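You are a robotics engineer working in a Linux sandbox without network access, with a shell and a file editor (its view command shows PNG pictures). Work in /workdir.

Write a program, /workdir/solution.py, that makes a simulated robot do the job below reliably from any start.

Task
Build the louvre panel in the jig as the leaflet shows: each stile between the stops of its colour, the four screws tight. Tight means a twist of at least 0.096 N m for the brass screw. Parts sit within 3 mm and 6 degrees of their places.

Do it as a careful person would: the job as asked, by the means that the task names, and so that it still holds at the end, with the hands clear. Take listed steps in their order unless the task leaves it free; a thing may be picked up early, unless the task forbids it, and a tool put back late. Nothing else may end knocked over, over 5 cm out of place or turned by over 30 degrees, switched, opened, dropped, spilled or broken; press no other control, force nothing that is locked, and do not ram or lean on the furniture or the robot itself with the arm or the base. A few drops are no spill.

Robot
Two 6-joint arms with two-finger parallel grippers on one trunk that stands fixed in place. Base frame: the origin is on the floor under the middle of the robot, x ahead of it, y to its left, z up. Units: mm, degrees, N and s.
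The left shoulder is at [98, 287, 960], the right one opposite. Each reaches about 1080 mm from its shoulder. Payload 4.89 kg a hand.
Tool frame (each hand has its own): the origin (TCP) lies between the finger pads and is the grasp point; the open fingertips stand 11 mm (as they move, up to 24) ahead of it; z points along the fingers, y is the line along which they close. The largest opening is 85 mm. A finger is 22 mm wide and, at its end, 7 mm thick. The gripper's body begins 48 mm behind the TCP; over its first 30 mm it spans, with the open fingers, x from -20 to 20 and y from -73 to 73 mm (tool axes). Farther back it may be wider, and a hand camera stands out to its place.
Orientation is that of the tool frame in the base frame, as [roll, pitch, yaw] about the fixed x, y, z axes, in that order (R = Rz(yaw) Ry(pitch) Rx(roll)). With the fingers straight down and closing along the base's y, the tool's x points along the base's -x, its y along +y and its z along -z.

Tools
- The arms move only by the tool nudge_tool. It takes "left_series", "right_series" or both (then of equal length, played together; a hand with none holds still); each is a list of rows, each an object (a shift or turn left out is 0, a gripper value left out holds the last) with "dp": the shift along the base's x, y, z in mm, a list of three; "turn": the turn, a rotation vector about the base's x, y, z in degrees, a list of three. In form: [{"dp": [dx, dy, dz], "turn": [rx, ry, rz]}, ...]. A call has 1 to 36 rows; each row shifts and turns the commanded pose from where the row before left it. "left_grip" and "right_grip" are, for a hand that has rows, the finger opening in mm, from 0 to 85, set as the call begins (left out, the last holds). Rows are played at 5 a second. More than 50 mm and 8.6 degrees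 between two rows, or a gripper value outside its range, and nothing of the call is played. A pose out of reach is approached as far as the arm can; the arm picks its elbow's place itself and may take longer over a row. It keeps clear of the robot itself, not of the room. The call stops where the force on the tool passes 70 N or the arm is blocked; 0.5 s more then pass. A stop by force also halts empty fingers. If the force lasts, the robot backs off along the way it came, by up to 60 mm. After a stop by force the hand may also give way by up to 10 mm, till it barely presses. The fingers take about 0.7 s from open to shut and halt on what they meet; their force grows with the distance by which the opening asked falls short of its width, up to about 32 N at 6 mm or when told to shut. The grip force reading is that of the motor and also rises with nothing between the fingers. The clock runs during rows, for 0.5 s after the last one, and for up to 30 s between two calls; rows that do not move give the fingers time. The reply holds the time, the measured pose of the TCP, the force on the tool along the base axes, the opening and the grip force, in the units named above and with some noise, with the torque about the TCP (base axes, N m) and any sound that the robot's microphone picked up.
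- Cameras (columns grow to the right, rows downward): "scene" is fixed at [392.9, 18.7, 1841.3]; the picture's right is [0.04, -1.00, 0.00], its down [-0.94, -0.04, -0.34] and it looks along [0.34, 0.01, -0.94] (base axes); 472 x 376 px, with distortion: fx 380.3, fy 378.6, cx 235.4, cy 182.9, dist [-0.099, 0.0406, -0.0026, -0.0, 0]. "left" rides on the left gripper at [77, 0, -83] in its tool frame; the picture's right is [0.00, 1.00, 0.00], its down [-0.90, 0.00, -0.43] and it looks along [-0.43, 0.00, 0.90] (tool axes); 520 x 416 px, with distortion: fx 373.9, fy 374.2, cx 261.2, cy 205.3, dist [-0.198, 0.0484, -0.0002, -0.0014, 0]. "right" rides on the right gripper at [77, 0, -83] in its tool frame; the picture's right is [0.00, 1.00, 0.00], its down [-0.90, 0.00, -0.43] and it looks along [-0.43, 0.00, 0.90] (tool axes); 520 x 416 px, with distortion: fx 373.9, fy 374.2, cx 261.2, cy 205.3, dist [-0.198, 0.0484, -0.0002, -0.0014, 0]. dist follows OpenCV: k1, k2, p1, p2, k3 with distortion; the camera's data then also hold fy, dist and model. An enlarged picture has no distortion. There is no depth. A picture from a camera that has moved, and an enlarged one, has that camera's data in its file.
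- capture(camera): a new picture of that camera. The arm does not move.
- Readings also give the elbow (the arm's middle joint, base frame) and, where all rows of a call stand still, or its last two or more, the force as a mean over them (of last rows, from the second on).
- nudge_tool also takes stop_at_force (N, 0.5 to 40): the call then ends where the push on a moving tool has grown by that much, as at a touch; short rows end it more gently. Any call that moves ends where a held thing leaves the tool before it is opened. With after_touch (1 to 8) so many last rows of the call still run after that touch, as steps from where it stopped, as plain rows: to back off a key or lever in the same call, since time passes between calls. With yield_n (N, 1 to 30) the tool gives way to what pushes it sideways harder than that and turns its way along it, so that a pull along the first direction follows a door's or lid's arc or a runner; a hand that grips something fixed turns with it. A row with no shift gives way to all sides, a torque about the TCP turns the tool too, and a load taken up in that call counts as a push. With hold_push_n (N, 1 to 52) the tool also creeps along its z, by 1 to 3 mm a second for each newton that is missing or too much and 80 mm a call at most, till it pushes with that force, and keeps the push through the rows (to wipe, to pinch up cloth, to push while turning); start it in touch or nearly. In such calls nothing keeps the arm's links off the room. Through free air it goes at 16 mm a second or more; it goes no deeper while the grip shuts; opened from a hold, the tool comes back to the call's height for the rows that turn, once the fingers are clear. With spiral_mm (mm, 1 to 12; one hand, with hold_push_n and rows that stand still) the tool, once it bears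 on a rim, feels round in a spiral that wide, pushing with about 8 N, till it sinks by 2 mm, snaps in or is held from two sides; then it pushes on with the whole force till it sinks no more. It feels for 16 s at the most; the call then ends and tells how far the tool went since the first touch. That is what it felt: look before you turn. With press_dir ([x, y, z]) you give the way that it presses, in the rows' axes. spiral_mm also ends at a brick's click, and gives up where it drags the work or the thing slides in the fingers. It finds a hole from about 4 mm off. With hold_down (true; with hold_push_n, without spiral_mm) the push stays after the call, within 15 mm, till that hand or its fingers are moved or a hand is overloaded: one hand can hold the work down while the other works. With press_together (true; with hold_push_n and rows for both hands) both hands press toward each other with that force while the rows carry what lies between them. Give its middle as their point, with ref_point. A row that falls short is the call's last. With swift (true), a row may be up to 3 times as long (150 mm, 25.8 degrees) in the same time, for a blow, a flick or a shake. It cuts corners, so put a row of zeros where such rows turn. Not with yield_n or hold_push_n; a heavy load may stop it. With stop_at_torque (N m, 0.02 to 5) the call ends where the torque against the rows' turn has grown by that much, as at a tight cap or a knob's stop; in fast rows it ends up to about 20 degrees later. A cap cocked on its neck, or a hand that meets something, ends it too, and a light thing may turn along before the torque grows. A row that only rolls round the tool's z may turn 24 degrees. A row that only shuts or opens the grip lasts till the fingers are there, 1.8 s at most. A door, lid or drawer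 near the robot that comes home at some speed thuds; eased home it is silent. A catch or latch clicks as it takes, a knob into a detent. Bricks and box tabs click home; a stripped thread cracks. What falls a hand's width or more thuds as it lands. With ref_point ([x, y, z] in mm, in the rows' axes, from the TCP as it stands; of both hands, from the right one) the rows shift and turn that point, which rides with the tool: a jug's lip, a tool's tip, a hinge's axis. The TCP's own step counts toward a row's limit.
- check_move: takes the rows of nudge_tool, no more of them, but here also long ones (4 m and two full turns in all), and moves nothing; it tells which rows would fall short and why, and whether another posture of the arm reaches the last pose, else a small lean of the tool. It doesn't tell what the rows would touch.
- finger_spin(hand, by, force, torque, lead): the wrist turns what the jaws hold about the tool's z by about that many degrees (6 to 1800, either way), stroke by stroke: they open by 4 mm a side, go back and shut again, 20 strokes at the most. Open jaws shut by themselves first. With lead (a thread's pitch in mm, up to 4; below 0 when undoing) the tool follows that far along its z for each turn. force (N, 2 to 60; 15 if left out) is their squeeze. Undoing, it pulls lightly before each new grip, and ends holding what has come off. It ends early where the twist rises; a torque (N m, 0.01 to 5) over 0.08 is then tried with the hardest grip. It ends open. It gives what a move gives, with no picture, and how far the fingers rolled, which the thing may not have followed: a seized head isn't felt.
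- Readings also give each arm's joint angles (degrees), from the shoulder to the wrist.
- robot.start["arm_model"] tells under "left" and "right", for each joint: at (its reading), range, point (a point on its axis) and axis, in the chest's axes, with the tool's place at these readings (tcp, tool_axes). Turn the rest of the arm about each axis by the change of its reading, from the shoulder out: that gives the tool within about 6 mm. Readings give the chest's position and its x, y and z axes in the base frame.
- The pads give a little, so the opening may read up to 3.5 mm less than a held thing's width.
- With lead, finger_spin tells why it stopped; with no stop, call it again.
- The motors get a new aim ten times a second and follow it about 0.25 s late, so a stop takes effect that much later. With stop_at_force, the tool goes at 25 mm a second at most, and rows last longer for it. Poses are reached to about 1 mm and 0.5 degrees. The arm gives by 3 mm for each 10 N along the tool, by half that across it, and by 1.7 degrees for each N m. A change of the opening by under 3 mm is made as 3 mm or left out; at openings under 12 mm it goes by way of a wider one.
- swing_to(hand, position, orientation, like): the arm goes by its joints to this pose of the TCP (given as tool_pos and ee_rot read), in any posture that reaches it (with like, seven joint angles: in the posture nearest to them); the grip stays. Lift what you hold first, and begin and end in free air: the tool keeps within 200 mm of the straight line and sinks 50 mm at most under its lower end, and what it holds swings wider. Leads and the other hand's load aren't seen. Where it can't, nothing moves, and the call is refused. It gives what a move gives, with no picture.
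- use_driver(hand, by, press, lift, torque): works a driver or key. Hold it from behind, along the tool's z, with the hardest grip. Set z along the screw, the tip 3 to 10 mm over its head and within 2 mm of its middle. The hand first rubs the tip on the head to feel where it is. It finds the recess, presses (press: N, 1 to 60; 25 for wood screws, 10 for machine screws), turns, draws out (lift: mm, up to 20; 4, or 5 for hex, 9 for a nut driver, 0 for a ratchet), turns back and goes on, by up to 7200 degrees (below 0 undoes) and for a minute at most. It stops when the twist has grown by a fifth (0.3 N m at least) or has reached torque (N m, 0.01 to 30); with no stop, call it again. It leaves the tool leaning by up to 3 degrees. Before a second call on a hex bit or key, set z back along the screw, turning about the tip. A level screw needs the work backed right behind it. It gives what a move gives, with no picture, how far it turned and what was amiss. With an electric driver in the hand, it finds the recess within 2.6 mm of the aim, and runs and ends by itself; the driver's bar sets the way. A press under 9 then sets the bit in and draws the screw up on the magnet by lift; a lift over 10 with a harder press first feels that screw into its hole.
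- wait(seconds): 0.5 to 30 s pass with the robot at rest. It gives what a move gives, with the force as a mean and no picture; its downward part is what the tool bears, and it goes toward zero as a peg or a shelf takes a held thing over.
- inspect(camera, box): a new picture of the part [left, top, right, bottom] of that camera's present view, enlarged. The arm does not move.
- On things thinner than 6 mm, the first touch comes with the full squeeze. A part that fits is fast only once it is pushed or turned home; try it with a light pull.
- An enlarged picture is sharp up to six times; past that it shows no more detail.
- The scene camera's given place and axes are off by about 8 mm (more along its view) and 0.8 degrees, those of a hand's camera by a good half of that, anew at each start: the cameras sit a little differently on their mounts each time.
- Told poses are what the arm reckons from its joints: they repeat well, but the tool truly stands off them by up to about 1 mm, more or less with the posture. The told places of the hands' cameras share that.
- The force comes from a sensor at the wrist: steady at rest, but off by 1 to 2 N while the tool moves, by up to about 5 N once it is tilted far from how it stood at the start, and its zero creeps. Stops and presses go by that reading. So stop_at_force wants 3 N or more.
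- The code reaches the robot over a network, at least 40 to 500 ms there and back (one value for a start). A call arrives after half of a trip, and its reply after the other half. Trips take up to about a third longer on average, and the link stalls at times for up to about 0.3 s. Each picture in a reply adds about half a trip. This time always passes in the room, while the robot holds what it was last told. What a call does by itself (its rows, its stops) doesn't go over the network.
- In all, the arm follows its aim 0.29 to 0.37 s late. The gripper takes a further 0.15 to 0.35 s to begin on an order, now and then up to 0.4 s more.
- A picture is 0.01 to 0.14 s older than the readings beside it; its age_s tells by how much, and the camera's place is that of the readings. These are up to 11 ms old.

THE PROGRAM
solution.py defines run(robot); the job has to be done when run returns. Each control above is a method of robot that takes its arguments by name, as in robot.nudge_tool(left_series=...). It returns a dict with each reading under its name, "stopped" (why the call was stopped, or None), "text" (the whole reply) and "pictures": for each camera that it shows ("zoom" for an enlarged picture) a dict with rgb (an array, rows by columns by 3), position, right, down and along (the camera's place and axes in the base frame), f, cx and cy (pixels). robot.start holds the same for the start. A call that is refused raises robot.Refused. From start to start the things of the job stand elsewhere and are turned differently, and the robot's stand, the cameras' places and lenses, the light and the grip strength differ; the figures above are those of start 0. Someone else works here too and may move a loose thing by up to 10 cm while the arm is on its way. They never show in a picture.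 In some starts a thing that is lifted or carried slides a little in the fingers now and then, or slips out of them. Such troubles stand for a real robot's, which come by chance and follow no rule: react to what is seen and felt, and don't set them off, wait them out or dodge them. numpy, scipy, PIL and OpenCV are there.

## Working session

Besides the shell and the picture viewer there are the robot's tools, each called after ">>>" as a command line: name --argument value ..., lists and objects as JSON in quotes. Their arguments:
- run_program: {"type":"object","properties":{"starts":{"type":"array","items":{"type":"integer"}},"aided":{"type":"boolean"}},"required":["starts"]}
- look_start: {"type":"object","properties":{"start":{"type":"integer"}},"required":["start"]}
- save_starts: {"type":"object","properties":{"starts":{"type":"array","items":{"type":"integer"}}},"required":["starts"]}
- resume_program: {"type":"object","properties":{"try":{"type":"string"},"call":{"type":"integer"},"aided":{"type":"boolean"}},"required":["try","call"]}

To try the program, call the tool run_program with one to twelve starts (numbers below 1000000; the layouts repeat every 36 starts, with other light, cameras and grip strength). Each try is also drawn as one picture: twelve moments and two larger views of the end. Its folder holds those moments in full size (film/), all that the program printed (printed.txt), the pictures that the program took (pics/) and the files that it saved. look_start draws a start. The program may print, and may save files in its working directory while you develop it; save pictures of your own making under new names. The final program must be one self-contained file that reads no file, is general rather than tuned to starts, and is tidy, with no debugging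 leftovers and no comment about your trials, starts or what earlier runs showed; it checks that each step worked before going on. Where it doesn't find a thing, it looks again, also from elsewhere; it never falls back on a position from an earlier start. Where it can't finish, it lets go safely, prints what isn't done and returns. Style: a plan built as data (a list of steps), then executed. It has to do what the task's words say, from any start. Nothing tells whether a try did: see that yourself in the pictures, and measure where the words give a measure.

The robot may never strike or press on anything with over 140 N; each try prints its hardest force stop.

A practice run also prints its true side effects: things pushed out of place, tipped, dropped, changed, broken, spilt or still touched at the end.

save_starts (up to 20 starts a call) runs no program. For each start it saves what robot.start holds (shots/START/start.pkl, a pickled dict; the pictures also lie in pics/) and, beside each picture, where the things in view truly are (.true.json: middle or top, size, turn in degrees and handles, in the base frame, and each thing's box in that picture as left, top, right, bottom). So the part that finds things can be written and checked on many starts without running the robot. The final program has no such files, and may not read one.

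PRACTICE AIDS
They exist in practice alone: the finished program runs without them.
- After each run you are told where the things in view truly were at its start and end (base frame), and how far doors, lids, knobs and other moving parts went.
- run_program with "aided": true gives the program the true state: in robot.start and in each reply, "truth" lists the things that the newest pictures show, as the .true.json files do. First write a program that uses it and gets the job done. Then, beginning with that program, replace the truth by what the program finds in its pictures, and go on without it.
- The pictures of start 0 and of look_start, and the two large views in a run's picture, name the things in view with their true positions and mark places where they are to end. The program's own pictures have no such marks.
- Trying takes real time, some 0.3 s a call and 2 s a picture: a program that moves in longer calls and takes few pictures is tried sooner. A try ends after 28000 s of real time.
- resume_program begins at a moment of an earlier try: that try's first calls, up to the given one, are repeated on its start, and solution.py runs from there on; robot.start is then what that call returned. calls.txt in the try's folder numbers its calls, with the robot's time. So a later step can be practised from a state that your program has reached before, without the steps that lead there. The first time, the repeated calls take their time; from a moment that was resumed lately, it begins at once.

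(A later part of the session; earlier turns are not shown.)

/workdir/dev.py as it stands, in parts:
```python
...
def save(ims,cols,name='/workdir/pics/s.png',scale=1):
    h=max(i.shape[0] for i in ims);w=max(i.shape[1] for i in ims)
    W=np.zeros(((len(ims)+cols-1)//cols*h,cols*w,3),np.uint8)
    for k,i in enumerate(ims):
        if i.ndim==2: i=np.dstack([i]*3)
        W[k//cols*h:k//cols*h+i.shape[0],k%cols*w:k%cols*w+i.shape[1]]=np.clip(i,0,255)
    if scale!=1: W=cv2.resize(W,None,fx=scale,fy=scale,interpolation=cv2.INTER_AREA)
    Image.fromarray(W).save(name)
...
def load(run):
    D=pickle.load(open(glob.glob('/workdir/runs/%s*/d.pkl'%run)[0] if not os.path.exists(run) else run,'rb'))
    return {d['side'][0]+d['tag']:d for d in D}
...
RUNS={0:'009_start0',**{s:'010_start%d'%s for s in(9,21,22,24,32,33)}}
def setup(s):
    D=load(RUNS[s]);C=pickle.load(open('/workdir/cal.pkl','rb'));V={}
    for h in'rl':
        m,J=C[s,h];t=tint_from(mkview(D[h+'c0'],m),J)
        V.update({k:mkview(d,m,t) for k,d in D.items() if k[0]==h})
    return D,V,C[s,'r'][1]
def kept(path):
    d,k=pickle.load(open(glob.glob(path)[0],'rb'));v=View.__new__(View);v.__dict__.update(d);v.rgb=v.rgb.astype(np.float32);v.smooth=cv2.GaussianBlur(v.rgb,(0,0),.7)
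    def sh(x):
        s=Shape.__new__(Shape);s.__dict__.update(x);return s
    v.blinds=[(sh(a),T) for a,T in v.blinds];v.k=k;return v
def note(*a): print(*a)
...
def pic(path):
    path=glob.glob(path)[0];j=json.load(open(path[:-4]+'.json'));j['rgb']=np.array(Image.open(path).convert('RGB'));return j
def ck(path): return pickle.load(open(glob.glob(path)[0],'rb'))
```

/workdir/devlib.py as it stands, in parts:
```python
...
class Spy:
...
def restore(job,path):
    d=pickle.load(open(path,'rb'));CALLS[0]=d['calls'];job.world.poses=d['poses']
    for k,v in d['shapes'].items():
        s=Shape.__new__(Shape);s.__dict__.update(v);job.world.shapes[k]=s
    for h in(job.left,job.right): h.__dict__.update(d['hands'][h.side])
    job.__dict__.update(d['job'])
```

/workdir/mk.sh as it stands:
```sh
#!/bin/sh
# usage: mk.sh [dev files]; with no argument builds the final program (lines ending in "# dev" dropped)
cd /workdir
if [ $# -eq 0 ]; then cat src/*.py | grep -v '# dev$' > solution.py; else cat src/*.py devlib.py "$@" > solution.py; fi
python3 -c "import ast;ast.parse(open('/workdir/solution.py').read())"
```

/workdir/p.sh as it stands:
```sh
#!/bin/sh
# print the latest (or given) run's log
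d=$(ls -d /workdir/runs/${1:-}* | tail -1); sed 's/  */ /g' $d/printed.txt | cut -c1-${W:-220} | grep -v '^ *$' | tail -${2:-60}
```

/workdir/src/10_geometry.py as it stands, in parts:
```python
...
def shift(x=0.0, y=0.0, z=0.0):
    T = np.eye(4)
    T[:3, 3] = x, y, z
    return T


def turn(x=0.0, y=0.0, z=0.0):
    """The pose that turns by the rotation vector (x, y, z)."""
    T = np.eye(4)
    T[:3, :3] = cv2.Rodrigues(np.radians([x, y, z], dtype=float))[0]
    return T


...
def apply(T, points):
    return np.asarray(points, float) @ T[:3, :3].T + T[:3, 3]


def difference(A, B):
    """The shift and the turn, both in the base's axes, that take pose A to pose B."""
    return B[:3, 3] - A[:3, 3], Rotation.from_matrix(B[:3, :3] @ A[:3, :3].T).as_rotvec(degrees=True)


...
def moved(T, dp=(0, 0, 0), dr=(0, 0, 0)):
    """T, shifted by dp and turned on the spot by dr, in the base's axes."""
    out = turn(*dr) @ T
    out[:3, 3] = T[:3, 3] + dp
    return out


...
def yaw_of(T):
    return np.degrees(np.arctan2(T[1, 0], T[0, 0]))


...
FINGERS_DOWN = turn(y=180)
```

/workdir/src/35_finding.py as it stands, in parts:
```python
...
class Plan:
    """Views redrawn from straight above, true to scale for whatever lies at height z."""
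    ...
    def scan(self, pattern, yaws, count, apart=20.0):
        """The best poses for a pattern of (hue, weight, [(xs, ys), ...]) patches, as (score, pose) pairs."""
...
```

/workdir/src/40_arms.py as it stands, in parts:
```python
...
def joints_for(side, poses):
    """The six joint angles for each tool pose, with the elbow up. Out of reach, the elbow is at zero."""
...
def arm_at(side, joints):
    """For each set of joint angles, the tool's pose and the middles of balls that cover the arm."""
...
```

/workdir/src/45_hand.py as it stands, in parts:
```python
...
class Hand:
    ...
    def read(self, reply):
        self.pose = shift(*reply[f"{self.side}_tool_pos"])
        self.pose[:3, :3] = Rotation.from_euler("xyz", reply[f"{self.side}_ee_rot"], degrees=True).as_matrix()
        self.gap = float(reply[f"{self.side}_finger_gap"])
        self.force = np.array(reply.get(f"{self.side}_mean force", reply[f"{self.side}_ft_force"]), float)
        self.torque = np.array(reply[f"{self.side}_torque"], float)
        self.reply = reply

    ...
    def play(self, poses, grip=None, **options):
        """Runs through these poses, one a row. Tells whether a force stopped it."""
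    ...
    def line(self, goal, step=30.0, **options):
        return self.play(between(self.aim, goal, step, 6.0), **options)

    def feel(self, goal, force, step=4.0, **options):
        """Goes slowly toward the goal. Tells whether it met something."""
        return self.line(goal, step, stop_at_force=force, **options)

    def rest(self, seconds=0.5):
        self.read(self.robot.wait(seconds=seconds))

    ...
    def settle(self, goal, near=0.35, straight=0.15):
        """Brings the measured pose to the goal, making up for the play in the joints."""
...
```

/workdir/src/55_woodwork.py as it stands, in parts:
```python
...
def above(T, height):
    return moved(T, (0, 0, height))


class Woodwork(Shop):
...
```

>>> run_program --starts '[0]' --aided true

```text
start 0: the program ran to its end; ended at 136 s after 79 calls; force stops 0; side effects: none; picture: runs/012_start0/film.png
truly, at the start (base frame, mm): red-tipped stile middle [796.0, -178.0, 758.0], turned -1.0 degrees; louvre rail middle [849.0, -435.0, 758.0], turned -84.0 degrees; cover bead middle [757.0, -305.0, 754.0], turned 0.0 degrees; blue-tipped stile middle [808.0, -233.0, 758.0], turned -180.0 degrees; louvre rail middle [729.0, -519.0, 758.0], turned 80.0 degrees; cover bead middle [758.0, -367.0, 754.0], turned 0.0 degrees; louvre slat middle [724.0, 445.0, 767.0], turned -90.0 degrees; louvre slat middle [725.0, 413.0, 767.0], turned -90.0 degrees; louvre slat middle [726.0, 381.0, 767.0], turned -90.0 degrees; louvre slat middle [727.0, 349.0, 767.0], turned -90.0 degrees; louvre slat middle [728.0, 317.0, 767.0], turned -90.0 degrees; louvre slat middle [729.0, 285.0, 767.0], turned -90.0 degrees; brass screw middle [849.0, 411.0, 743.0], turned -167.0 degrees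; brass screw middle [909.0, 381.0, 756.0], turned -91.0 degrees; brass screw middle [908.0, 331.0, 756.0], turned -91.0 degrees; brass screw middle [907.0, 281.0, 756.0], turned -91.0 degrees
truly, at the end (base frame, mm): red-tipped stile middle [688.0, 50.0, 770.0], turned -90.0 degrees; louvre rail middle [849.0, -435.0, 758.0], turned -84.0 degrees; cover bead middle [757.0, -305.0, 754.0], turned 0.0 degrees; blue-tipped stile middle [808.0, -233.0, 758.0], turned -180.0 degrees; louvre rail middle [729.0, -519.0, 758.0], turned 80.0 degrees; cover bead middle [758.0, -367.0, 754.0], turned 0.0 degrees; louvre slat middle [724.0, 445.0, 767.0], turned -90.0 degrees; louvre slat middle [725.0, 413.0, 767.0], turned -90.0 degrees; louvre slat middle [726.0, 381.0, 767.0], turned -90.0 degrees; louvre slat middle [727.0, 349.0, 767.0], turned -90.0 degrees; louvre slat middle [728.0, 317.0, 767.0], turned -90.0 degrees; louvre slat middle [729.0, 285.0, 767.0], turned -90.0 degrees; brass screw middle [909.0, 381.0, 756.0], turned -91.0 degrees; brass screw middle [908.0, 331.0, 756.0], turned -91.0 degrees; brass screw middle [907.0, 281.0, 756.0], turned -91.0 degrees; bead rest middle [758.0, -338.0, 745.0], turned -90.0 degrees
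```

```bash
cd /workdir && ./p.sh | grep -v found
```

```text
[19 26] calibrated right <[ -2.8 2.6 -12.8] r[0.1 0.1 0.3]> <[779.1 51.3 751.6] r[ 0.1 -0. -0.4]> 0.90
[36 53] calibrated left <[ 1.4 -1.7 4.8] r[-0. 0. 0.2]> <[777.6 50. 751.6] r[ 0. 0.1 -0. ]> 0.95
[44 74] CHECKPOINT setup
[46 78] refit red stile 0.90 0.79 <[ 797. -176.8 758.7] r[ 0.2 -0.1 -1. ]> [-0.57 -0.5 0.89 0.11 0.04 -0.05]
[46 78] grasp red stile 0.00 <[-0. 0. 16.7] r[180. 0. 180.]> 40.00
[52 87] refit red stile 0.96 0.72 <[ 796.9 -177.7 758.7] r[ 0.2 -0.1 -0.9]> [-0.1 -0.89 -0.03 0. 0.01 0.02]
[62 103] gripped 29.90 [-0.28 1. -0.16] [-0.2 -0.62 -0.12 -0.11 0.13 -0.16]
[66 112] load 29.90 1.00 1.00 [0.3 0.28 0.6 0.93 0.65 0.09] [-0.51 0.33 0.01 0.07 -0.17 -0.05]
[71 121] down True [ 0.6 -1.8 -2.1] [ 0.59 -1.32 6.71 -0.88 0.02 0.22]
[72 122] rest [ 0.54 -1.57 -1.82] [ 0.59 -1.32 6.71 -0.88 0.02 0.22]
[76 130] refit red stile 0.86 0.74 <[689.4 52.1 771.1] r[ 0. 0.1 -90.3]> [ 0.31 0.28 1.54 0.03 -0.01 0.01]
[77 132] CHECKPOINT red stile
[79 135] refit blue stile 0.96 0.91 <[ 808.7 -232.3 758.5] r[ 0.2 -0. -0.3]> [-1.23 -0.59 1.06 0.09 -0.01 -0.03]
[79 135] grasp blue stile 146.91 <[-4.3 0. 18.8] r[180. 16. 180.]> 40.00
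Traceback (most recent call last):
 File "solution.py", line 1131, in run
 seat=job.pick(R,name,[J@s for s in seats]);job.place(R,name,seat)
 File "solution.py", line 1043, in pick
 grasp, opening, seat = self.choose_grasp(hand, name, seats)
 ~~~~~~~~~~~~~~~~~^^^^^^^^^^^^^^^^^^^
 File "solution.py", line 1022, in choose_grasp
 raise Trouble(f"no way to grip the {name}")
<run_path>.Trouble: no way to grip the blue stile
```

```bash
cd /workdir && python3 - <<'E'
import json,glob,pickle
seen={}
for f in sorted(glob.glob('shots/*/pics/*.true.json')):
    for t in json.load(open(f))['things']:
        if t['name'] not in('louvre slat','brass screw','cover bead','louvre rail') and 'stile' not in t['name']: seen.setdefault(t['name'],[]).append((f.split('/')[1],t))
for n,l in seen.items():
    print(n,len(l),{k:v for k,v in l[0][1].items() if k not in('name','box')})
print(sorted({(int(s),*t['centre'][:2],t['yaw']) for s,t in seen['leaflet']}))
E
tail -12 runs/012_start0/calls.txt | cut -c1-260
```

```text
cross screwdriver 30 {'centre': [744.0, 377.0, 841.0], 'size': [32.0, 28.0, 190.0], 'yaw': 7.0, 'tilt': 1, 'foot_top_z': [746.0, 936.0]}
electric cross screwdriver 3 {'centre': [823.0, 521.0, 899.0], 'size': [42.0, 42.0, 134.0], 'yaw': 10.0, 'tilt': 0, 'foot_top_z': [832.0, 966.0]}
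slat comb 3 {'centre': [784.0, 321.0, 751.0], 'size': [200.0, 130.0, 22.0], 'yaw': -98.0, 'tilt': 0, 'foot_top_z': [740.0, 762.0]}
68 114.5 s nudge_tool
69 115.7 s nudge_tool
70 116.8 s nudge_tool
71 121.0 s nudge_tool
72 122.3 s wait
73 124.2 s nudge_tool
74 126.0 s nudge_tool
75 129.8 s nudge_tool
76 130.1 s capture
77 131.6 s wait
78 135.4 s nudge_tool
79 135.7 s captureTraceback (most recent call last):
  File "<stdin>", line 8, in <module>
KeyError: 'leaflet'
```

```bash
cd /workdir && cat > t4.py <<'E'
def run(robot):
    job=Woodwork(Spy(robot));R=job.right;a=R.aim
    restore(job,'/workdir/runs/012_start0/ck_setup.pkl');R.aim=a
    def show(t): note(t,R.pose,R.force,R.torque,R.reply['stopped'],[l for l in R.reply['text'].split('\n') if not l.startswith(('left','right','chest','clock'))])
    def tr():
        r=job.robot.capture(camera='right');note([(t['centre'],t['yaw'],t['tilt']) for t in r['truth'] if 'red' in t['name']])
    show('start');tr();T0=R.aim
    R.feel(moved(R.aim,(0,0,-50)),7);show('50');tr()
    for dx in(0,-1,-2,-3):
        R.settle(moved(T0,(dx,0,-52)));show('at %d'%dx)
        R.feel(moved(R.aim,(0,0,-16)),4,1);show('touch');R.rest();show('rest');tr()
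        R.line(moved(R.aim,(0,0,8)))
    R.settle(moved(T0,(-1,0,-55)));R.play([R.aim]*5,hold_push_n=6);show('push');tr();R.rest();show('rest')
    print(' '*3000)
E
./mk.sh t4.py
```

```text
(no output)
```

>>> resume_program --try "012_start0" --call 70 --aided true

```text
start 0: the program ran to its end; ended at 167 s after 42 calls; force stops 0; side effects: lv stile0 is still touched; picture: runs/013_start0/film.png
truly, at the start (base frame, mm): red-tipped stile middle [796.0, -178.0, 758.0], turned -1.0 degrees; louvre rail middle [849.0, -435.0, 758.0], turned -84.0 degrees; cover bead middle [757.0, -305.0, 754.0], turned 0.0 degrees; blue-tipped stile middle [808.0, -233.0, 758.0], turned -180.0 degrees; louvre rail middle [729.0, -519.0, 758.0], turned 80.0 degrees; cover bead middle [758.0, -367.0, 754.0], turned 0.0 degrees; louvre slat middle [724.0, 445.0, 767.0], turned -90.0 degrees; louvre slat middle [725.0, 413.0, 767.0], turned -90.0 degrees; louvre slat middle [726.0, 381.0, 767.0], turned -90.0 degrees; louvre slat middle [727.0, 349.0, 767.0], turned -90.0 degrees; louvre slat middle [728.0, 317.0, 767.0], turned -90.0 degrees; louvre slat middle [729.0, 285.0, 767.0], turned -90.0 degrees; brass screw middle [849.0, 411.0, 743.0], turned -167.0 degrees; brass screw middle [909.0, 381.0, 756.0], turned -91.0 degrees; brass screw middle [908.0, 331.0, 756.0], turned -91.0 degrees; brass screw middle [907.0, 281.0, 756.0], turned -91.0 degrees
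truly, at the end (base frame, mm): red-tipped stile middle [688.0, 50.0, 778.0], turned -90.0 degrees; louvre rail middle [849.0, -435.0, 758.0], turned -84.0 degrees; cover bead middle [757.0, -305.0, 754.0], turned 0.0 degrees; blue-tipped stile middle [808.0, -233.0, 758.0], turned -180.0 degrees; louvre rail middle [729.0, -519.0, 758.0], turned 80.0 degrees; cover bead middle [758.0, -367.0, 754.0], turned 0.0 degrees; louvre slat middle [724.0, 445.0, 767.0], turned -90.0 degrees; louvre slat middle [725.0, 413.0, 767.0], turned -90.0 degrees; louvre slat middle [726.0, 381.0, 767.0], turned -90.0 degrees; louvre slat middle [727.0, 349.0, 767.0], turned -90.0 degrees; louvre slat middle [728.0, 317.0, 767.0], turned -90.0 degrees; louvre slat middle [729.0, 285.0, 767.0], turned -90.0 degrees; brass screw middle [849.0, 411.0, 743.0], turned -167.0 degrees; brass screw middle [909.0, 381.0, 756.0], turned -91.0 degrees; brass screw middle [908.0, 331.0, 756.0], turned -91.0 degrees; brass screw middle [907.0, 281.0, 756.0], turned -91.0 degrees
```

```bash
cd /workdir && W=400 ./p.sh
```

```text
[44 0] start <[688.9 52.4 848.1] r[-179.9 0.2 89.8]> [ 0. 0.7 -2.3] [-0.1 -0.01 0. ] None []
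[45 0] [([688.0, 52.0, 831.0], -90.0, 1)]
[46 121] 50 <[688.9 51. 799.5] r[180. 0.1 89.7]> [-0.1 -3.8 0.5] [-0.06 -0.03 -0.01] None []
[47 121] [([688.0, 51.0, 782.0], -90.0, 1)]
[51 126] at 0 <[689.1 50.8 795.5] r[-179.9 0.4 89.7]> [ -0.2 -14.9 0.3] [-0.48 -0.02 -0.16] None []
[52 128] touch <[689.3 50.7 793.6] r[-179.9 0.4 89.8]> [-0.5 0. 0.5] [-0.2 -0.03 -0.01] stopped in row 5 (right hand): the force on the tool changed by as much as was asked; the commanded pose now lies on the row's line, as far along as the tool got ["stopped in row 5 (right hand): the force on the tool changed by as much as was asked; the commanded pose now lies on the row's line, as far along as
[53 129] rest <[689.4 50.7 793.4] r[-179.9 0.4 89.8]> [-0.39 1.08 0.05] [-0.28 -0.04 -0.01] None []
[54 129] [([689.0, 50.0, 776.0], -90.0, 3)]
[59 136] at -1 <[688.6 51. 796.6] r[179.9 0.6 89.6]> [ 2.2 -12.5 4.1] [-0.16 0.08 -0.2 ] None []
[60 137] touch <[688.5 51.1 796.5] r[179.9 0.7 89.7]> [ 0.1 0.2 -0.4] [-0.16 0. -0.01] stopped in row 4 (right hand): the force on the tool changed by as much as was asked; the commanded pose now lies on the row's line, as far along as the tool got ["stopped in row 4 (right hand): the force on the tool changed by as much as was asked; the commanded pose now lies on the row's line, as far along as 
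[61 138] rest <[688.5 51.1 796.3] r[179.9 0.7 89.7]> [ 0.16 0.58 -0.67] [-0.19 0. -0.03] None []
[62 138] [([688.0, 50.0, 779.0], -90.0, 4)]
[67 145] at -2 <[688.2 51.5 798. ] r[180. 0.4 89.7]> [ 7.7 -6.7 6.4] [-0.17 -0.09 -0.16] None []
[68 146] touch <[688.2 51.5 797.6] r[179.9 0.4 89.7]> [ 0.7 1. -1.4] [-0.27 -0.07 0.05] stopped in row 3 (right hand): the force on the tool changed by as much as was asked; the commanded pose now lies on the row's line, as far along as the tool got ["stopped in row 3 (right hand): the force on the tool changed by as much as was asked; the commanded pose now lies on the row's line, as far along as
[69 148] rest <[688.2 51.5 797.6] r[179.9 0.4 89.7]> [ 0.06 1.07 -1.46] [-0.19 -0.05 -0.04] None []
[70 148] [([688.0, 51.0, 780.0], -90.0, 4)]
[75 154] at -3 <[688. 51.6 799. ] r[179.8 0.4 89.7]> [15.5 -6.4 10.9] [ 0.01 -0.18 -0.17] None []
[76 155] touch <[688.1 51.6 798.8] r[179.8 0.6 89.7]> [ 0.9 -0.1 -0.5] [-0.09 0.03 -0.04] stopped in row 3 (right hand): the force on the tool changed by as much as was asked; the commanded pose now lies on the row's line, as far along as the tool got ["stopped in row 3 (right hand): the force on the tool changed by as much as was asked; the commanded pose now lies on the row's line, as far along 
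[77 157] rest <[688.1 51.6 798.8] r[179.8 0.6 89.7]> [ 0.85 0.14 -0.62] [-0.08 0.04 0.02] None []
[78 157] [([688.0, 51.0, 782.0], -90.0, 5)]
[84 165] push <[688.5 51.4 794.6] r[-179.7 0.2 89.7]> [ 0.54 -7.92 5.88] [-0.42 -0.09 -0.12] None []
[85 165] [([688.0, 50.0, 778.0], -90.0, 3)]
[86 167] rest <[688.5 51.4 794.6] r[-179.7 0.3 89.7]> [-0.31 -8.09 5.56] [-0.41 -0.06 -0.13] None []
```

```bash
cd /workdir && cat > t4.py <<'E'
def run(robot):
    job=Woodwork(Spy(robot));R=job.right;a=R.aim
    restore(job,'/workdir/runs/012_start0/ck_setup.pkl');R.aim=a
    T0=shift(780,0,900)@turn(z=-90)@FINGERS_DOWN;q0=joints_for('right',T0)[0]
    R.line(T0)
    def show(t): note(t,np.r_[difference(T0,R.pose)],'q',joints_for('right',R.pose)[0]-q0)
    show('first')
    for d in np.vstack([np.eye(3),-np.eye(3)]):
        R.line(moved(T0,d*20),10);R.line(T0,10);show(str(d))
    R.rest(3);show('rest')
    for d in np.vstack([np.eye(3),-np.eye(3)])[[0,1,5,3]]:
        R.line(moved(T0,d*20),10)
        rows=[arm_at('right',q0+a*np.array([.5,.5,.7,1,1,1]))[0][0] for a in(.8,.8,-.6,-.6,.45,.45,-.33,-.33,.24,.24,-.17,-.17,.1,.1,-.05,-.05,0)]
        R.play(rows);show('dither'+str(d))
    for k in range(8):
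        R.line(moved(R.aim,(0,.3,0)));show('+.3y')
    for k in range(8):
        R.line(moved(R.aim,(0,-.3,0)));show('-.3y')
    print(' '*3000)
E
./mk.sh t4.py
```

```text
(no output)
```

>>> resume_program --try "012_start0" --call 77 --aided true

```text
start 0: the program ran to its end; ended at 198 s after 38 calls; force stops 0; side effects: none; picture: runs/014_start0/film.png
truly, at the start (base frame, mm): red-tipped stile middle [796.0, -178.0, 758.0], turned -1.0 degrees; louvre rail middle [849.0, -435.0, 758.0], turned -84.0 degrees; cover bead middle [757.0, -305.0, 754.0], turned 0.0 degrees; blue-tipped stile middle [808.0, -233.0, 758.0], turned -180.0 degrees; louvre rail middle [729.0, -519.0, 758.0], turned 80.0 degrees; cover bead middle [758.0, -367.0, 754.0], turned 0.0 degrees; louvre slat middle [724.0, 445.0, 767.0], turned -90.0 degrees; louvre slat middle [725.0, 413.0, 767.0], turned -90.0 degrees; louvre slat middle [726.0, 381.0, 767.0], turned -90.0 degrees; louvre slat middle [727.0, 349.0, 767.0], turned -90.0 degrees; louvre slat middle [728.0, 317.0, 767.0], turned -90.0 degrees; louvre slat middle [729.0, 285.0, 767.0], turned -90.0 degrees; brass screw middle [849.0, 411.0, 743.0], turned -167.0 degrees; brass screw middle [909.0, 381.0, 756.0], turned -91.0 degrees; brass screw middle [908.0, 331.0, 756.0], turned -91.0 degrees; brass screw middle [907.0, 281.0, 756.0], turned -91.0 degrees
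truly, at the end (base frame, mm): red-tipped stile middle [688.0, 50.0, 770.0], turned -90.0 degrees; louvre rail middle [849.0, -435.0, 758.0], turned -84.0 degrees; cover bead middle [757.0, -305.0, 754.0], turned 0.0 degrees; blue-tipped stile middle [808.0, -233.0, 758.0], turned -180.0 degrees; louvre rail middle [729.0, -519.0, 758.0], turned 80.0 degrees; cover bead middle [758.0, -367.0, 754.0], turned 0.0 degrees; louvre slat middle [724.0, 445.0, 767.0], turned -90.0 degrees; louvre slat middle [725.0, 413.0, 767.0], turned -90.0 degrees; louvre slat middle [726.0, 381.0, 767.0], turned -90.0 degrees; louvre slat middle [727.0, 349.0, 767.0], turned -90.0 degrees; louvre slat middle [728.0, 317.0, 767.0], turned -90.0 degrees; louvre slat middle [729.0, 285.0, 767.0], turned -90.0 degrees; brass screw middle [849.0, 411.0, 743.0], turned -167.0 degrees; brass screw middle [909.0, 381.0, 756.0], turned -91.0 degrees; brass screw middle [908.0, 331.0, 756.0], turned -91.0 degrees; brass screw middle [907.0, 281.0, 756.0], turned -91.0 degrees
```

```bash
cd /workdir && W=400 ./p.sh
```

```text
[45 136] first [ 0.5 -0.4 0.7 0.5 -0.1 -0.2] q [-0.17 -0.22 0.38 0.44 -0.43 0.04]
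[47 139] [1. 0. 0.] [ 0.1 -0.3 0.7 0.5 -0.1 -0.2] q [-0.15 -0.27 0.48 0.48 -0.43 0.05]
[49 141] [0. 1. 0.] [-0.4 -0.1 0.7 0.5 -0.1 -0.2] q [-0.12 -0.33 0.59 0.53 -0.43 0.08]
[51 144] [0. 0. 1.] [ 0.4 -0.1 0.8 0.5 -0.1 -0.2] q [-0.14 -0.21 0.36 0.41 -0.43 0.06]
[53 147] [-1. -0. -0.] [ 0.2 -0.1 0.5 0.5 -0.1 -0.2] q [-0.14 -0.23 0.44 0.48 -0.43 0.06]
[55 150] [-0. -1. -0.] [-0.4 -0.1 0.5 0.4 -0.1 -0.2] q [-0.1 -0.29 0.53 0.48 -0.34 0.11]
[57 152] [-0. -0. -1.] [ 0. -0.1 0.4 0.5 -0.1 -0.2] q [-0.13 -0.26 0.5 0.52 -0.43 0.07]
[58 156] rest [ 0. -0.1 0.4 0.5 -0.1 -0.2] q [-0.13 -0.26 0.5 0.52 -0.43 0.07]
[60 162] dither[1. 0. 0.] [ 0.4 -0.1 0.8 0.5 -0.2 -0.2] q [-0.13 -0.27 0.49 0.58 -0.39 0.07]
[62 168] dither[0. 1. 0.] [ 0.3 -0.7 1. 0.1 -0.3 -0.2] q [-0.05 -0.27 0.43 0.48 0.01 0.15]
[64 173] dither[-0. -0. -1.] [ 0.2 0.1 1. 0.1 -0.3 -0.2] q [ 0.01 -0.21 0.33 0.43 0.02 0.21]
[66 179] dither[-1. -0. -0.] [ 0.6 -0.8 0.8 0.4 -0.2 -0. ] q [-0.16 -0.27 0.47 0.53 -0.3 -0.15]
[67 181] +.3y [ 0.5 0.2 0.8 0.4 -0.2 -0. ] q [-0.09 -0.19 0.33 0.47 -0.3 -0.09]
[68 182] +.3y [ 0.6 0.1 0.8 0.4 -0.2 -0. ] q [-0.1 -0.19 0.32 0.46 -0.3 -0.1 ]
[69 183] +.3y [ 0.6 0.1 0.8 0.4 -0.2 -0. ] q [-0.1 -0.19 0.32 0.46 -0.3 -0.1 ]
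[70 184] +.3y [ 0.4 1.2 0.8 0.4 -0.2 -0. ] q [-0.02 -0.12 0.19 0.4 -0.3 -0.02]
[71 185] +.3y [ 0.4 1.1 0.8 0.4 -0.2 -0. ] q [-0.03 -0.13 0.21 0.41 -0.3 -0.03]
[72 186] +.3y [ 0.5 1.1 0.8 0.4 -0.2 -0. ] q [-0.03 -0.11 0.18 0.4 -0.3 -0.03]
[73 188] +.3y [ 0.5 2.1 0.9 0.4 -0.2 -0. ] q [ 0.04 -0.03 0. 0.31 -0.3 0.04]
[74 189] +.3y [ 0.5 2.1 0.9 0.4 -0.2 -0. ] q [ 0.04 -0.03 0. 0.31 -0.3 0.04]
[75 190] -.3y [ 0.5 2.1 0.9 0.4 -0.2 -0. ] q [ 0.04 -0.03 0. 0.31 -0.3 0.04]
[76 191] -.3y [ 0.6 1.4 0.8 0.4 -0.2 -0. ] q [-0.01 -0.07 0.1 0.36 -0.3 -0.01]
[77 192] -.3y [ 0.4 1.6 0.6 0.4 -0.2 -0. ] q [ 0.01 -0.08 0.14 0.4 -0.3 0.01]
[78 194] -.3y [ 0.4 1.6 0.7 0.4 -0.2 -0. ] q [ 0.01 -0.08 0.13 0.38 -0.3 0.01]
[79 195] -.3y [ 0.8 0.3 0.8 0.4 -0.2 -0. ] q [-0.09 -0.14 0.23 0.42 -0.3 -0.09]
[80 196] -.3y [ 0.8 0.3 0.8 0.4 -0.2 -0. ] q [-0.09 -0.14 0.23 0.42 -0.3 -0.09]
[81 197] -.3y [ 0.8 0.3 0.7 0.4 -0.2 -0. ] q [-0.09 -0.14 0.24 0.43 -0.3 -0.09]
[82 198] -.3y [ 0.8 -0.7 1. 0.4 -0.2 -0. ] q [-0.15 -0.24 0.38 0.47 -0.3 -0.15]
```

```bash
cd /workdir && cat > t4.py <<'E'
def run(robot):
    job=Woodwork(Spy(robot));R=job.right;a=R.aim
    restore(job,'/workdir/runs/012_start0/ck_setup.pkl');R.aim=a
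    T0=shift(780,0,900)@turn(z=-90)@FINGERS_DOWN
    R.line(T0)
    def err(T): return np.r_[difference(T,R.pose)].round(1)
    o=[]
    for s in(1,-1):
        for k in range(8):
            R.line(moved(R.aim,dr=(.2*s,0,0)));o.append(err(T0)[3])
    note('rot x',np.array(o));o=[]
    for s in(1,-1):
        for k in range(8):
            R.line(moved(R.aim,dr=(0,0,.2*s)));o.append(err(T0)[5])
    note('rot z',np.array(o))
    for G in(shift(690,50,880)@turn(z=-90)@FINGERS_DOWN,shift(850,20,880)@turn(z=-90)@turn(y=15)@FINGERS_DOWN,shift(780,-230,880)@FINGERS_DOWN,shift(780,-30,900)@turn(x=45)@FINGERS_DOWN):
        R.line(G);note('go',err(G))
        for k in range(4):
            dp,dr=difference(R.pose,G);A=moved(R.aim,dp,dr)
            R.play([above(A,3),above(A,3),above(A,1.5),A]);note('  s',err(G),np.r_[difference(G,R.aim)].round(1))
        for h,st in((10,2),(30,4),(40,1)):
            R.feel(above(R.aim,-10 if h!=30 else -20),10,st);note('  down',h,err(above(G,-h)))
    print(' '*3000)
E
./mk.sh t4.py
```

```text
(no output)
```

>>> resume_program --try "012_start0" --call 77 --aided true

```text
start 0: the program ran to its end; ended at 241 s after 65 calls; force stops 0; side effects: none; picture: runs/015_start0/film.png
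truly, at the start (base frame, mm): red-tipped stile middle [796.0, -178.0, 758.0], turned -1.0 degrees; louvre rail middle [849.0, -435.0, 758.0], turned -84.0 degrees; cover bead middle [757.0, -305.0, 754.0], turned 0.0 degrees; blue-tipped stile middle [808.0, -233.0, 758.0], turned -180.0 degrees; louvre rail middle [729.0, -519.0, 758.0], turned 80.0 degrees; cover bead middle [758.0, -367.0, 754.0], turned 0.0 degrees; louvre slat middle [724.0, 445.0, 767.0], turned -90.0 degrees; louvre slat middle [725.0, 413.0, 767.0], turned -90.0 degrees; louvre slat middle [726.0, 381.0, 767.0], turned -90.0 degrees; louvre slat middle [727.0, 349.0, 767.0], turned -90.0 degrees; louvre slat middle [728.0, 317.0, 767.0], turned -90.0 degrees; louvre slat middle [729.0, 285.0, 767.0], turned -90.0 degrees; brass screw middle [849.0, 411.0, 743.0], turned -167.0 degrees; brass screw middle [909.0, 381.0, 756.0], turned -91.0 degrees; brass screw middle [908.0, 331.0, 756.0], turned -91.0 degrees; brass screw middle [907.0, 281.0, 756.0], turned -91.0 degrees
truly, at the end (base frame, mm): red-tipped stile middle [688.0, 50.0, 770.0], turned -90.0 degrees; louvre rail middle [849.0, -435.0, 758.0], turned -84.0 degrees; cover bead middle [757.0, -305.0, 754.0], turned 0.0 degrees; blue-tipped stile middle [808.0, -233.0, 758.0], turned -180.0 degrees; louvre rail middle [729.0, -519.0, 758.0], turned 80.0 degrees; cover bead middle [758.0, -367.0, 754.0], turned 0.0 degrees; louvre slat middle [724.0, 445.0, 767.0], turned -90.0 degrees; louvre slat middle [725.0, 413.0, 767.0], turned -90.0 degrees; louvre slat middle [726.0, 381.0, 767.0], turned -90.0 degrees; louvre slat middle [727.0, 349.0, 767.0], turned -90.0 degrees; louvre slat middle [728.0, 317.0, 767.0], turned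 -90.0 degrees; louvre slat middle [729.0, 285.0, 767.0], turned -90.0 degrees; brass screw middle [849.0, 411.0, 743.0], turned -167.0 degrees; brass screw middle [909.0, 381.0, 756.0], turned -91.0 degrees; brass screw middle [908.0, 331.0, 756.0], turned -91.0 degrees; brass screw middle [907.0, 281.0, 756.0], turned -91.0 degrees
```

```bash
cd /workdir && W=400 ./p.sh
```

```text
[61 155] rot x [0.5 0.5 1. 1. 1.5 1.5 1.5 2. 2. 1.5 1.5 1. 1. 1. 0.5 0.5]
[77 174] rot z [-0. 0.5 0.5 0.5 1. 1. 1.5 1.5 1.5 1.5 1. 1. 0.5 0.5 0.5 -0. ]
[78 175] go [ 0.4 -0.7 0.6 0.5 -0.3 -0. ]
[79 177] s [-0.1 0.1 0.2 0. 0.3 -0. ] [-0.4 0.7 -0.6 -0.5 0.3 0. ]
[80 179] s [-0.5 0. 0.2 0. -0.2 -0. ] [-0.3 0.6 -0.8 -0.5 -0. 0. ]
[81 181] s [ 0.3 0.1 -0.5 0. 0.3 -0. ] [ 0.2 0.6 -1. -0.5 0.2 0. ]
[82 182] s [-0.1 0. 0.3 0. -0.2 -0. ] [-0.1 0.5 -0.5 -0.5 -0.1 -0. ]
[83 184] down 10 [ 0.1 0.2 0.4 0. -0.2 -0. ]
[84 186] down 30 [ 0. 0.3 0.5 0. -0.2 -0. ]
[85 189] down 40 [ 0.1 0.2 0.4 0. -0.2 -0. ]
[86 192] go [ 0.2 -0.7 0.9 0.2 -0.2 0.1]
[87 193] s [-0.1 0.3 -0.1 0.2 0.2 0.1] [-0.2 0.7 -0.9 -0.2 0.2 -0.1]
[88 195] s [-0.1 0.2 0.2 -0.1 -0.2 -0.3] [-0.1 0.4 -0.8 -0.4 -0. -0.2]
[89 197] s [-0.1 0.3 0.4 -0.1 0.2 0.1] [ 0. 0.2 -1. -0.3 0.2 0.1]
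[90 199] s [ 0. -0.5 -0.3 -0.1 0.2 0.1] [ 0.1 -0.1 -1.4 -0.2 -0. -0. ]
[91 201] down 10 [ 0.2 -0.6 -0.2 -0.1 0.2 0.1]
[92 202] down 30 [ 0.2 -0.5 -0.8 -0.1 0.2 0.1]
[93 206] down 40 [ 0.3 -0.4 -0.4 -0.1 0.2 0.1]
[94 210] go [-0.6 -0.4 1.2 0.3 0.1 -0.1]
[95 212] s [ 0.4 0.4 -0.1 -0.2 0.1 -0.1] [ 0.6 0.4 -1.2 -0.3 -0.1 0.1]
[96 213] s [ 0.3 0.3 0.1 -0.2 0.1 -0.1] [ 0.2 0. -1.1 -0.1 -0.2 0.2]
[97 215] s [ 0.3 -0.5 0.1 0.3 0.2 0.4] [-0.1 -0.3 -1.2 0.1 -0.3 0.3]
[98 217] s [-0.8 0.2 0.1 -0.2 -0.3 -0.1] [-0.4 0.2 -1.3 -0.2 -0.5 -0.1]
[99 219] down 10 [-0.8 0.1 -0.4 -0.2 -0.3 -0.1]
[100 221] down 30 [-0.6 0. 0. -0.2 -0.4 -0.1]
[101 224] down 40 [-0.6 0. -0.2 -0.2 -0.3 -0.1]
[102 226] go [-0.5 -0.4 1.3 0. 0.1 0. ]
[103 228] s [ 0.6 0.6 0.4 0.2 -0.1 0. ] [ 0.5 0.4 -1.3 0. -0.1 -0. ]
[104 230] s [-0.4 -0.4 0.2 0.2 -0.1 0. ] [-0.1 -0.2 -1.7 -0.2 -0. -0. ]
[105 232] s [-0.4 0.3 -0.2 -0.3 0.4 0. ] [ 0.3 0.2 -1.9 -0.4 0.1 -0. ]
[106 234] s [ 0.9 -0.3 0.4 -0.3 -0.1 -0. ] [ 0.7 -0.1 -1.7 -0.1 -0.3 -0. ]
[107 236] down 10 [ 0.3 -0.4 -0.2 -0.3 0. 0. ]
[108 238] down 30 [ 0.8 0.1 -0.4 -0.3 -0.1 -0. ]
[109 240] down 40 [ 0.2 0.1 -0.2 -0.3 -0.1 -0. ]
```

```bash
cd /workdir
cat > f4.py <<'E'
exec(open('/workdir/dev.py').read())
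PAT=[("white",1,[((3,14),(-190,190))]),("white",-1,[((-14,-3),(-190,190))])]
ims=[]
for s in RUNS:
    D,V,J=setup(s);vs=[V[k] for k in('rs0','rs1','ls3','ls4')]
    P=Plan(vs,740,apply(J,(200,150,0)),(330,560));r=P.scan(PAT,range(-40,41,2),1)
    print(s,[(round(a,2),(T[:2,3]-J[:2,3]).round(),round(yaw_of(T))) for a,T in r])
    im=np.zeros(P.seen.shape+(3,),np.float32)
    for rgb,seen in P.layers: im+=rgb*seen[...,None]
    im=np.ascontiguousarray((im/np.maximum(P.seen,1)[...,None]).astype(np.uint8));T=r[0][1]
    a,b=[tuple(((apply(T,(0,y,0))[:2]-P.points[0,0,:2])/2).astype(int)) for y in(-190,190)];cv2.line(im,a,b,(255,0,255),1);ims.append(im[:,40:300])
save(ims,7)
E
python3 f4.py
```

```text
0 [(0.97, array([179.,  61.]), -2)]
9 [(1.0, array([202., 123.]), -16)]
21 [(1.0, array([262., -29.]), 18)]
22 [(0.99, array([231., 119.]), -2)]
24 [(1.0, array([213., -47.]), 0)]
32 [(1.0, array([220., -85.]), 0)]
33 [(0.95, array([187.,  78.]), 12)]
```

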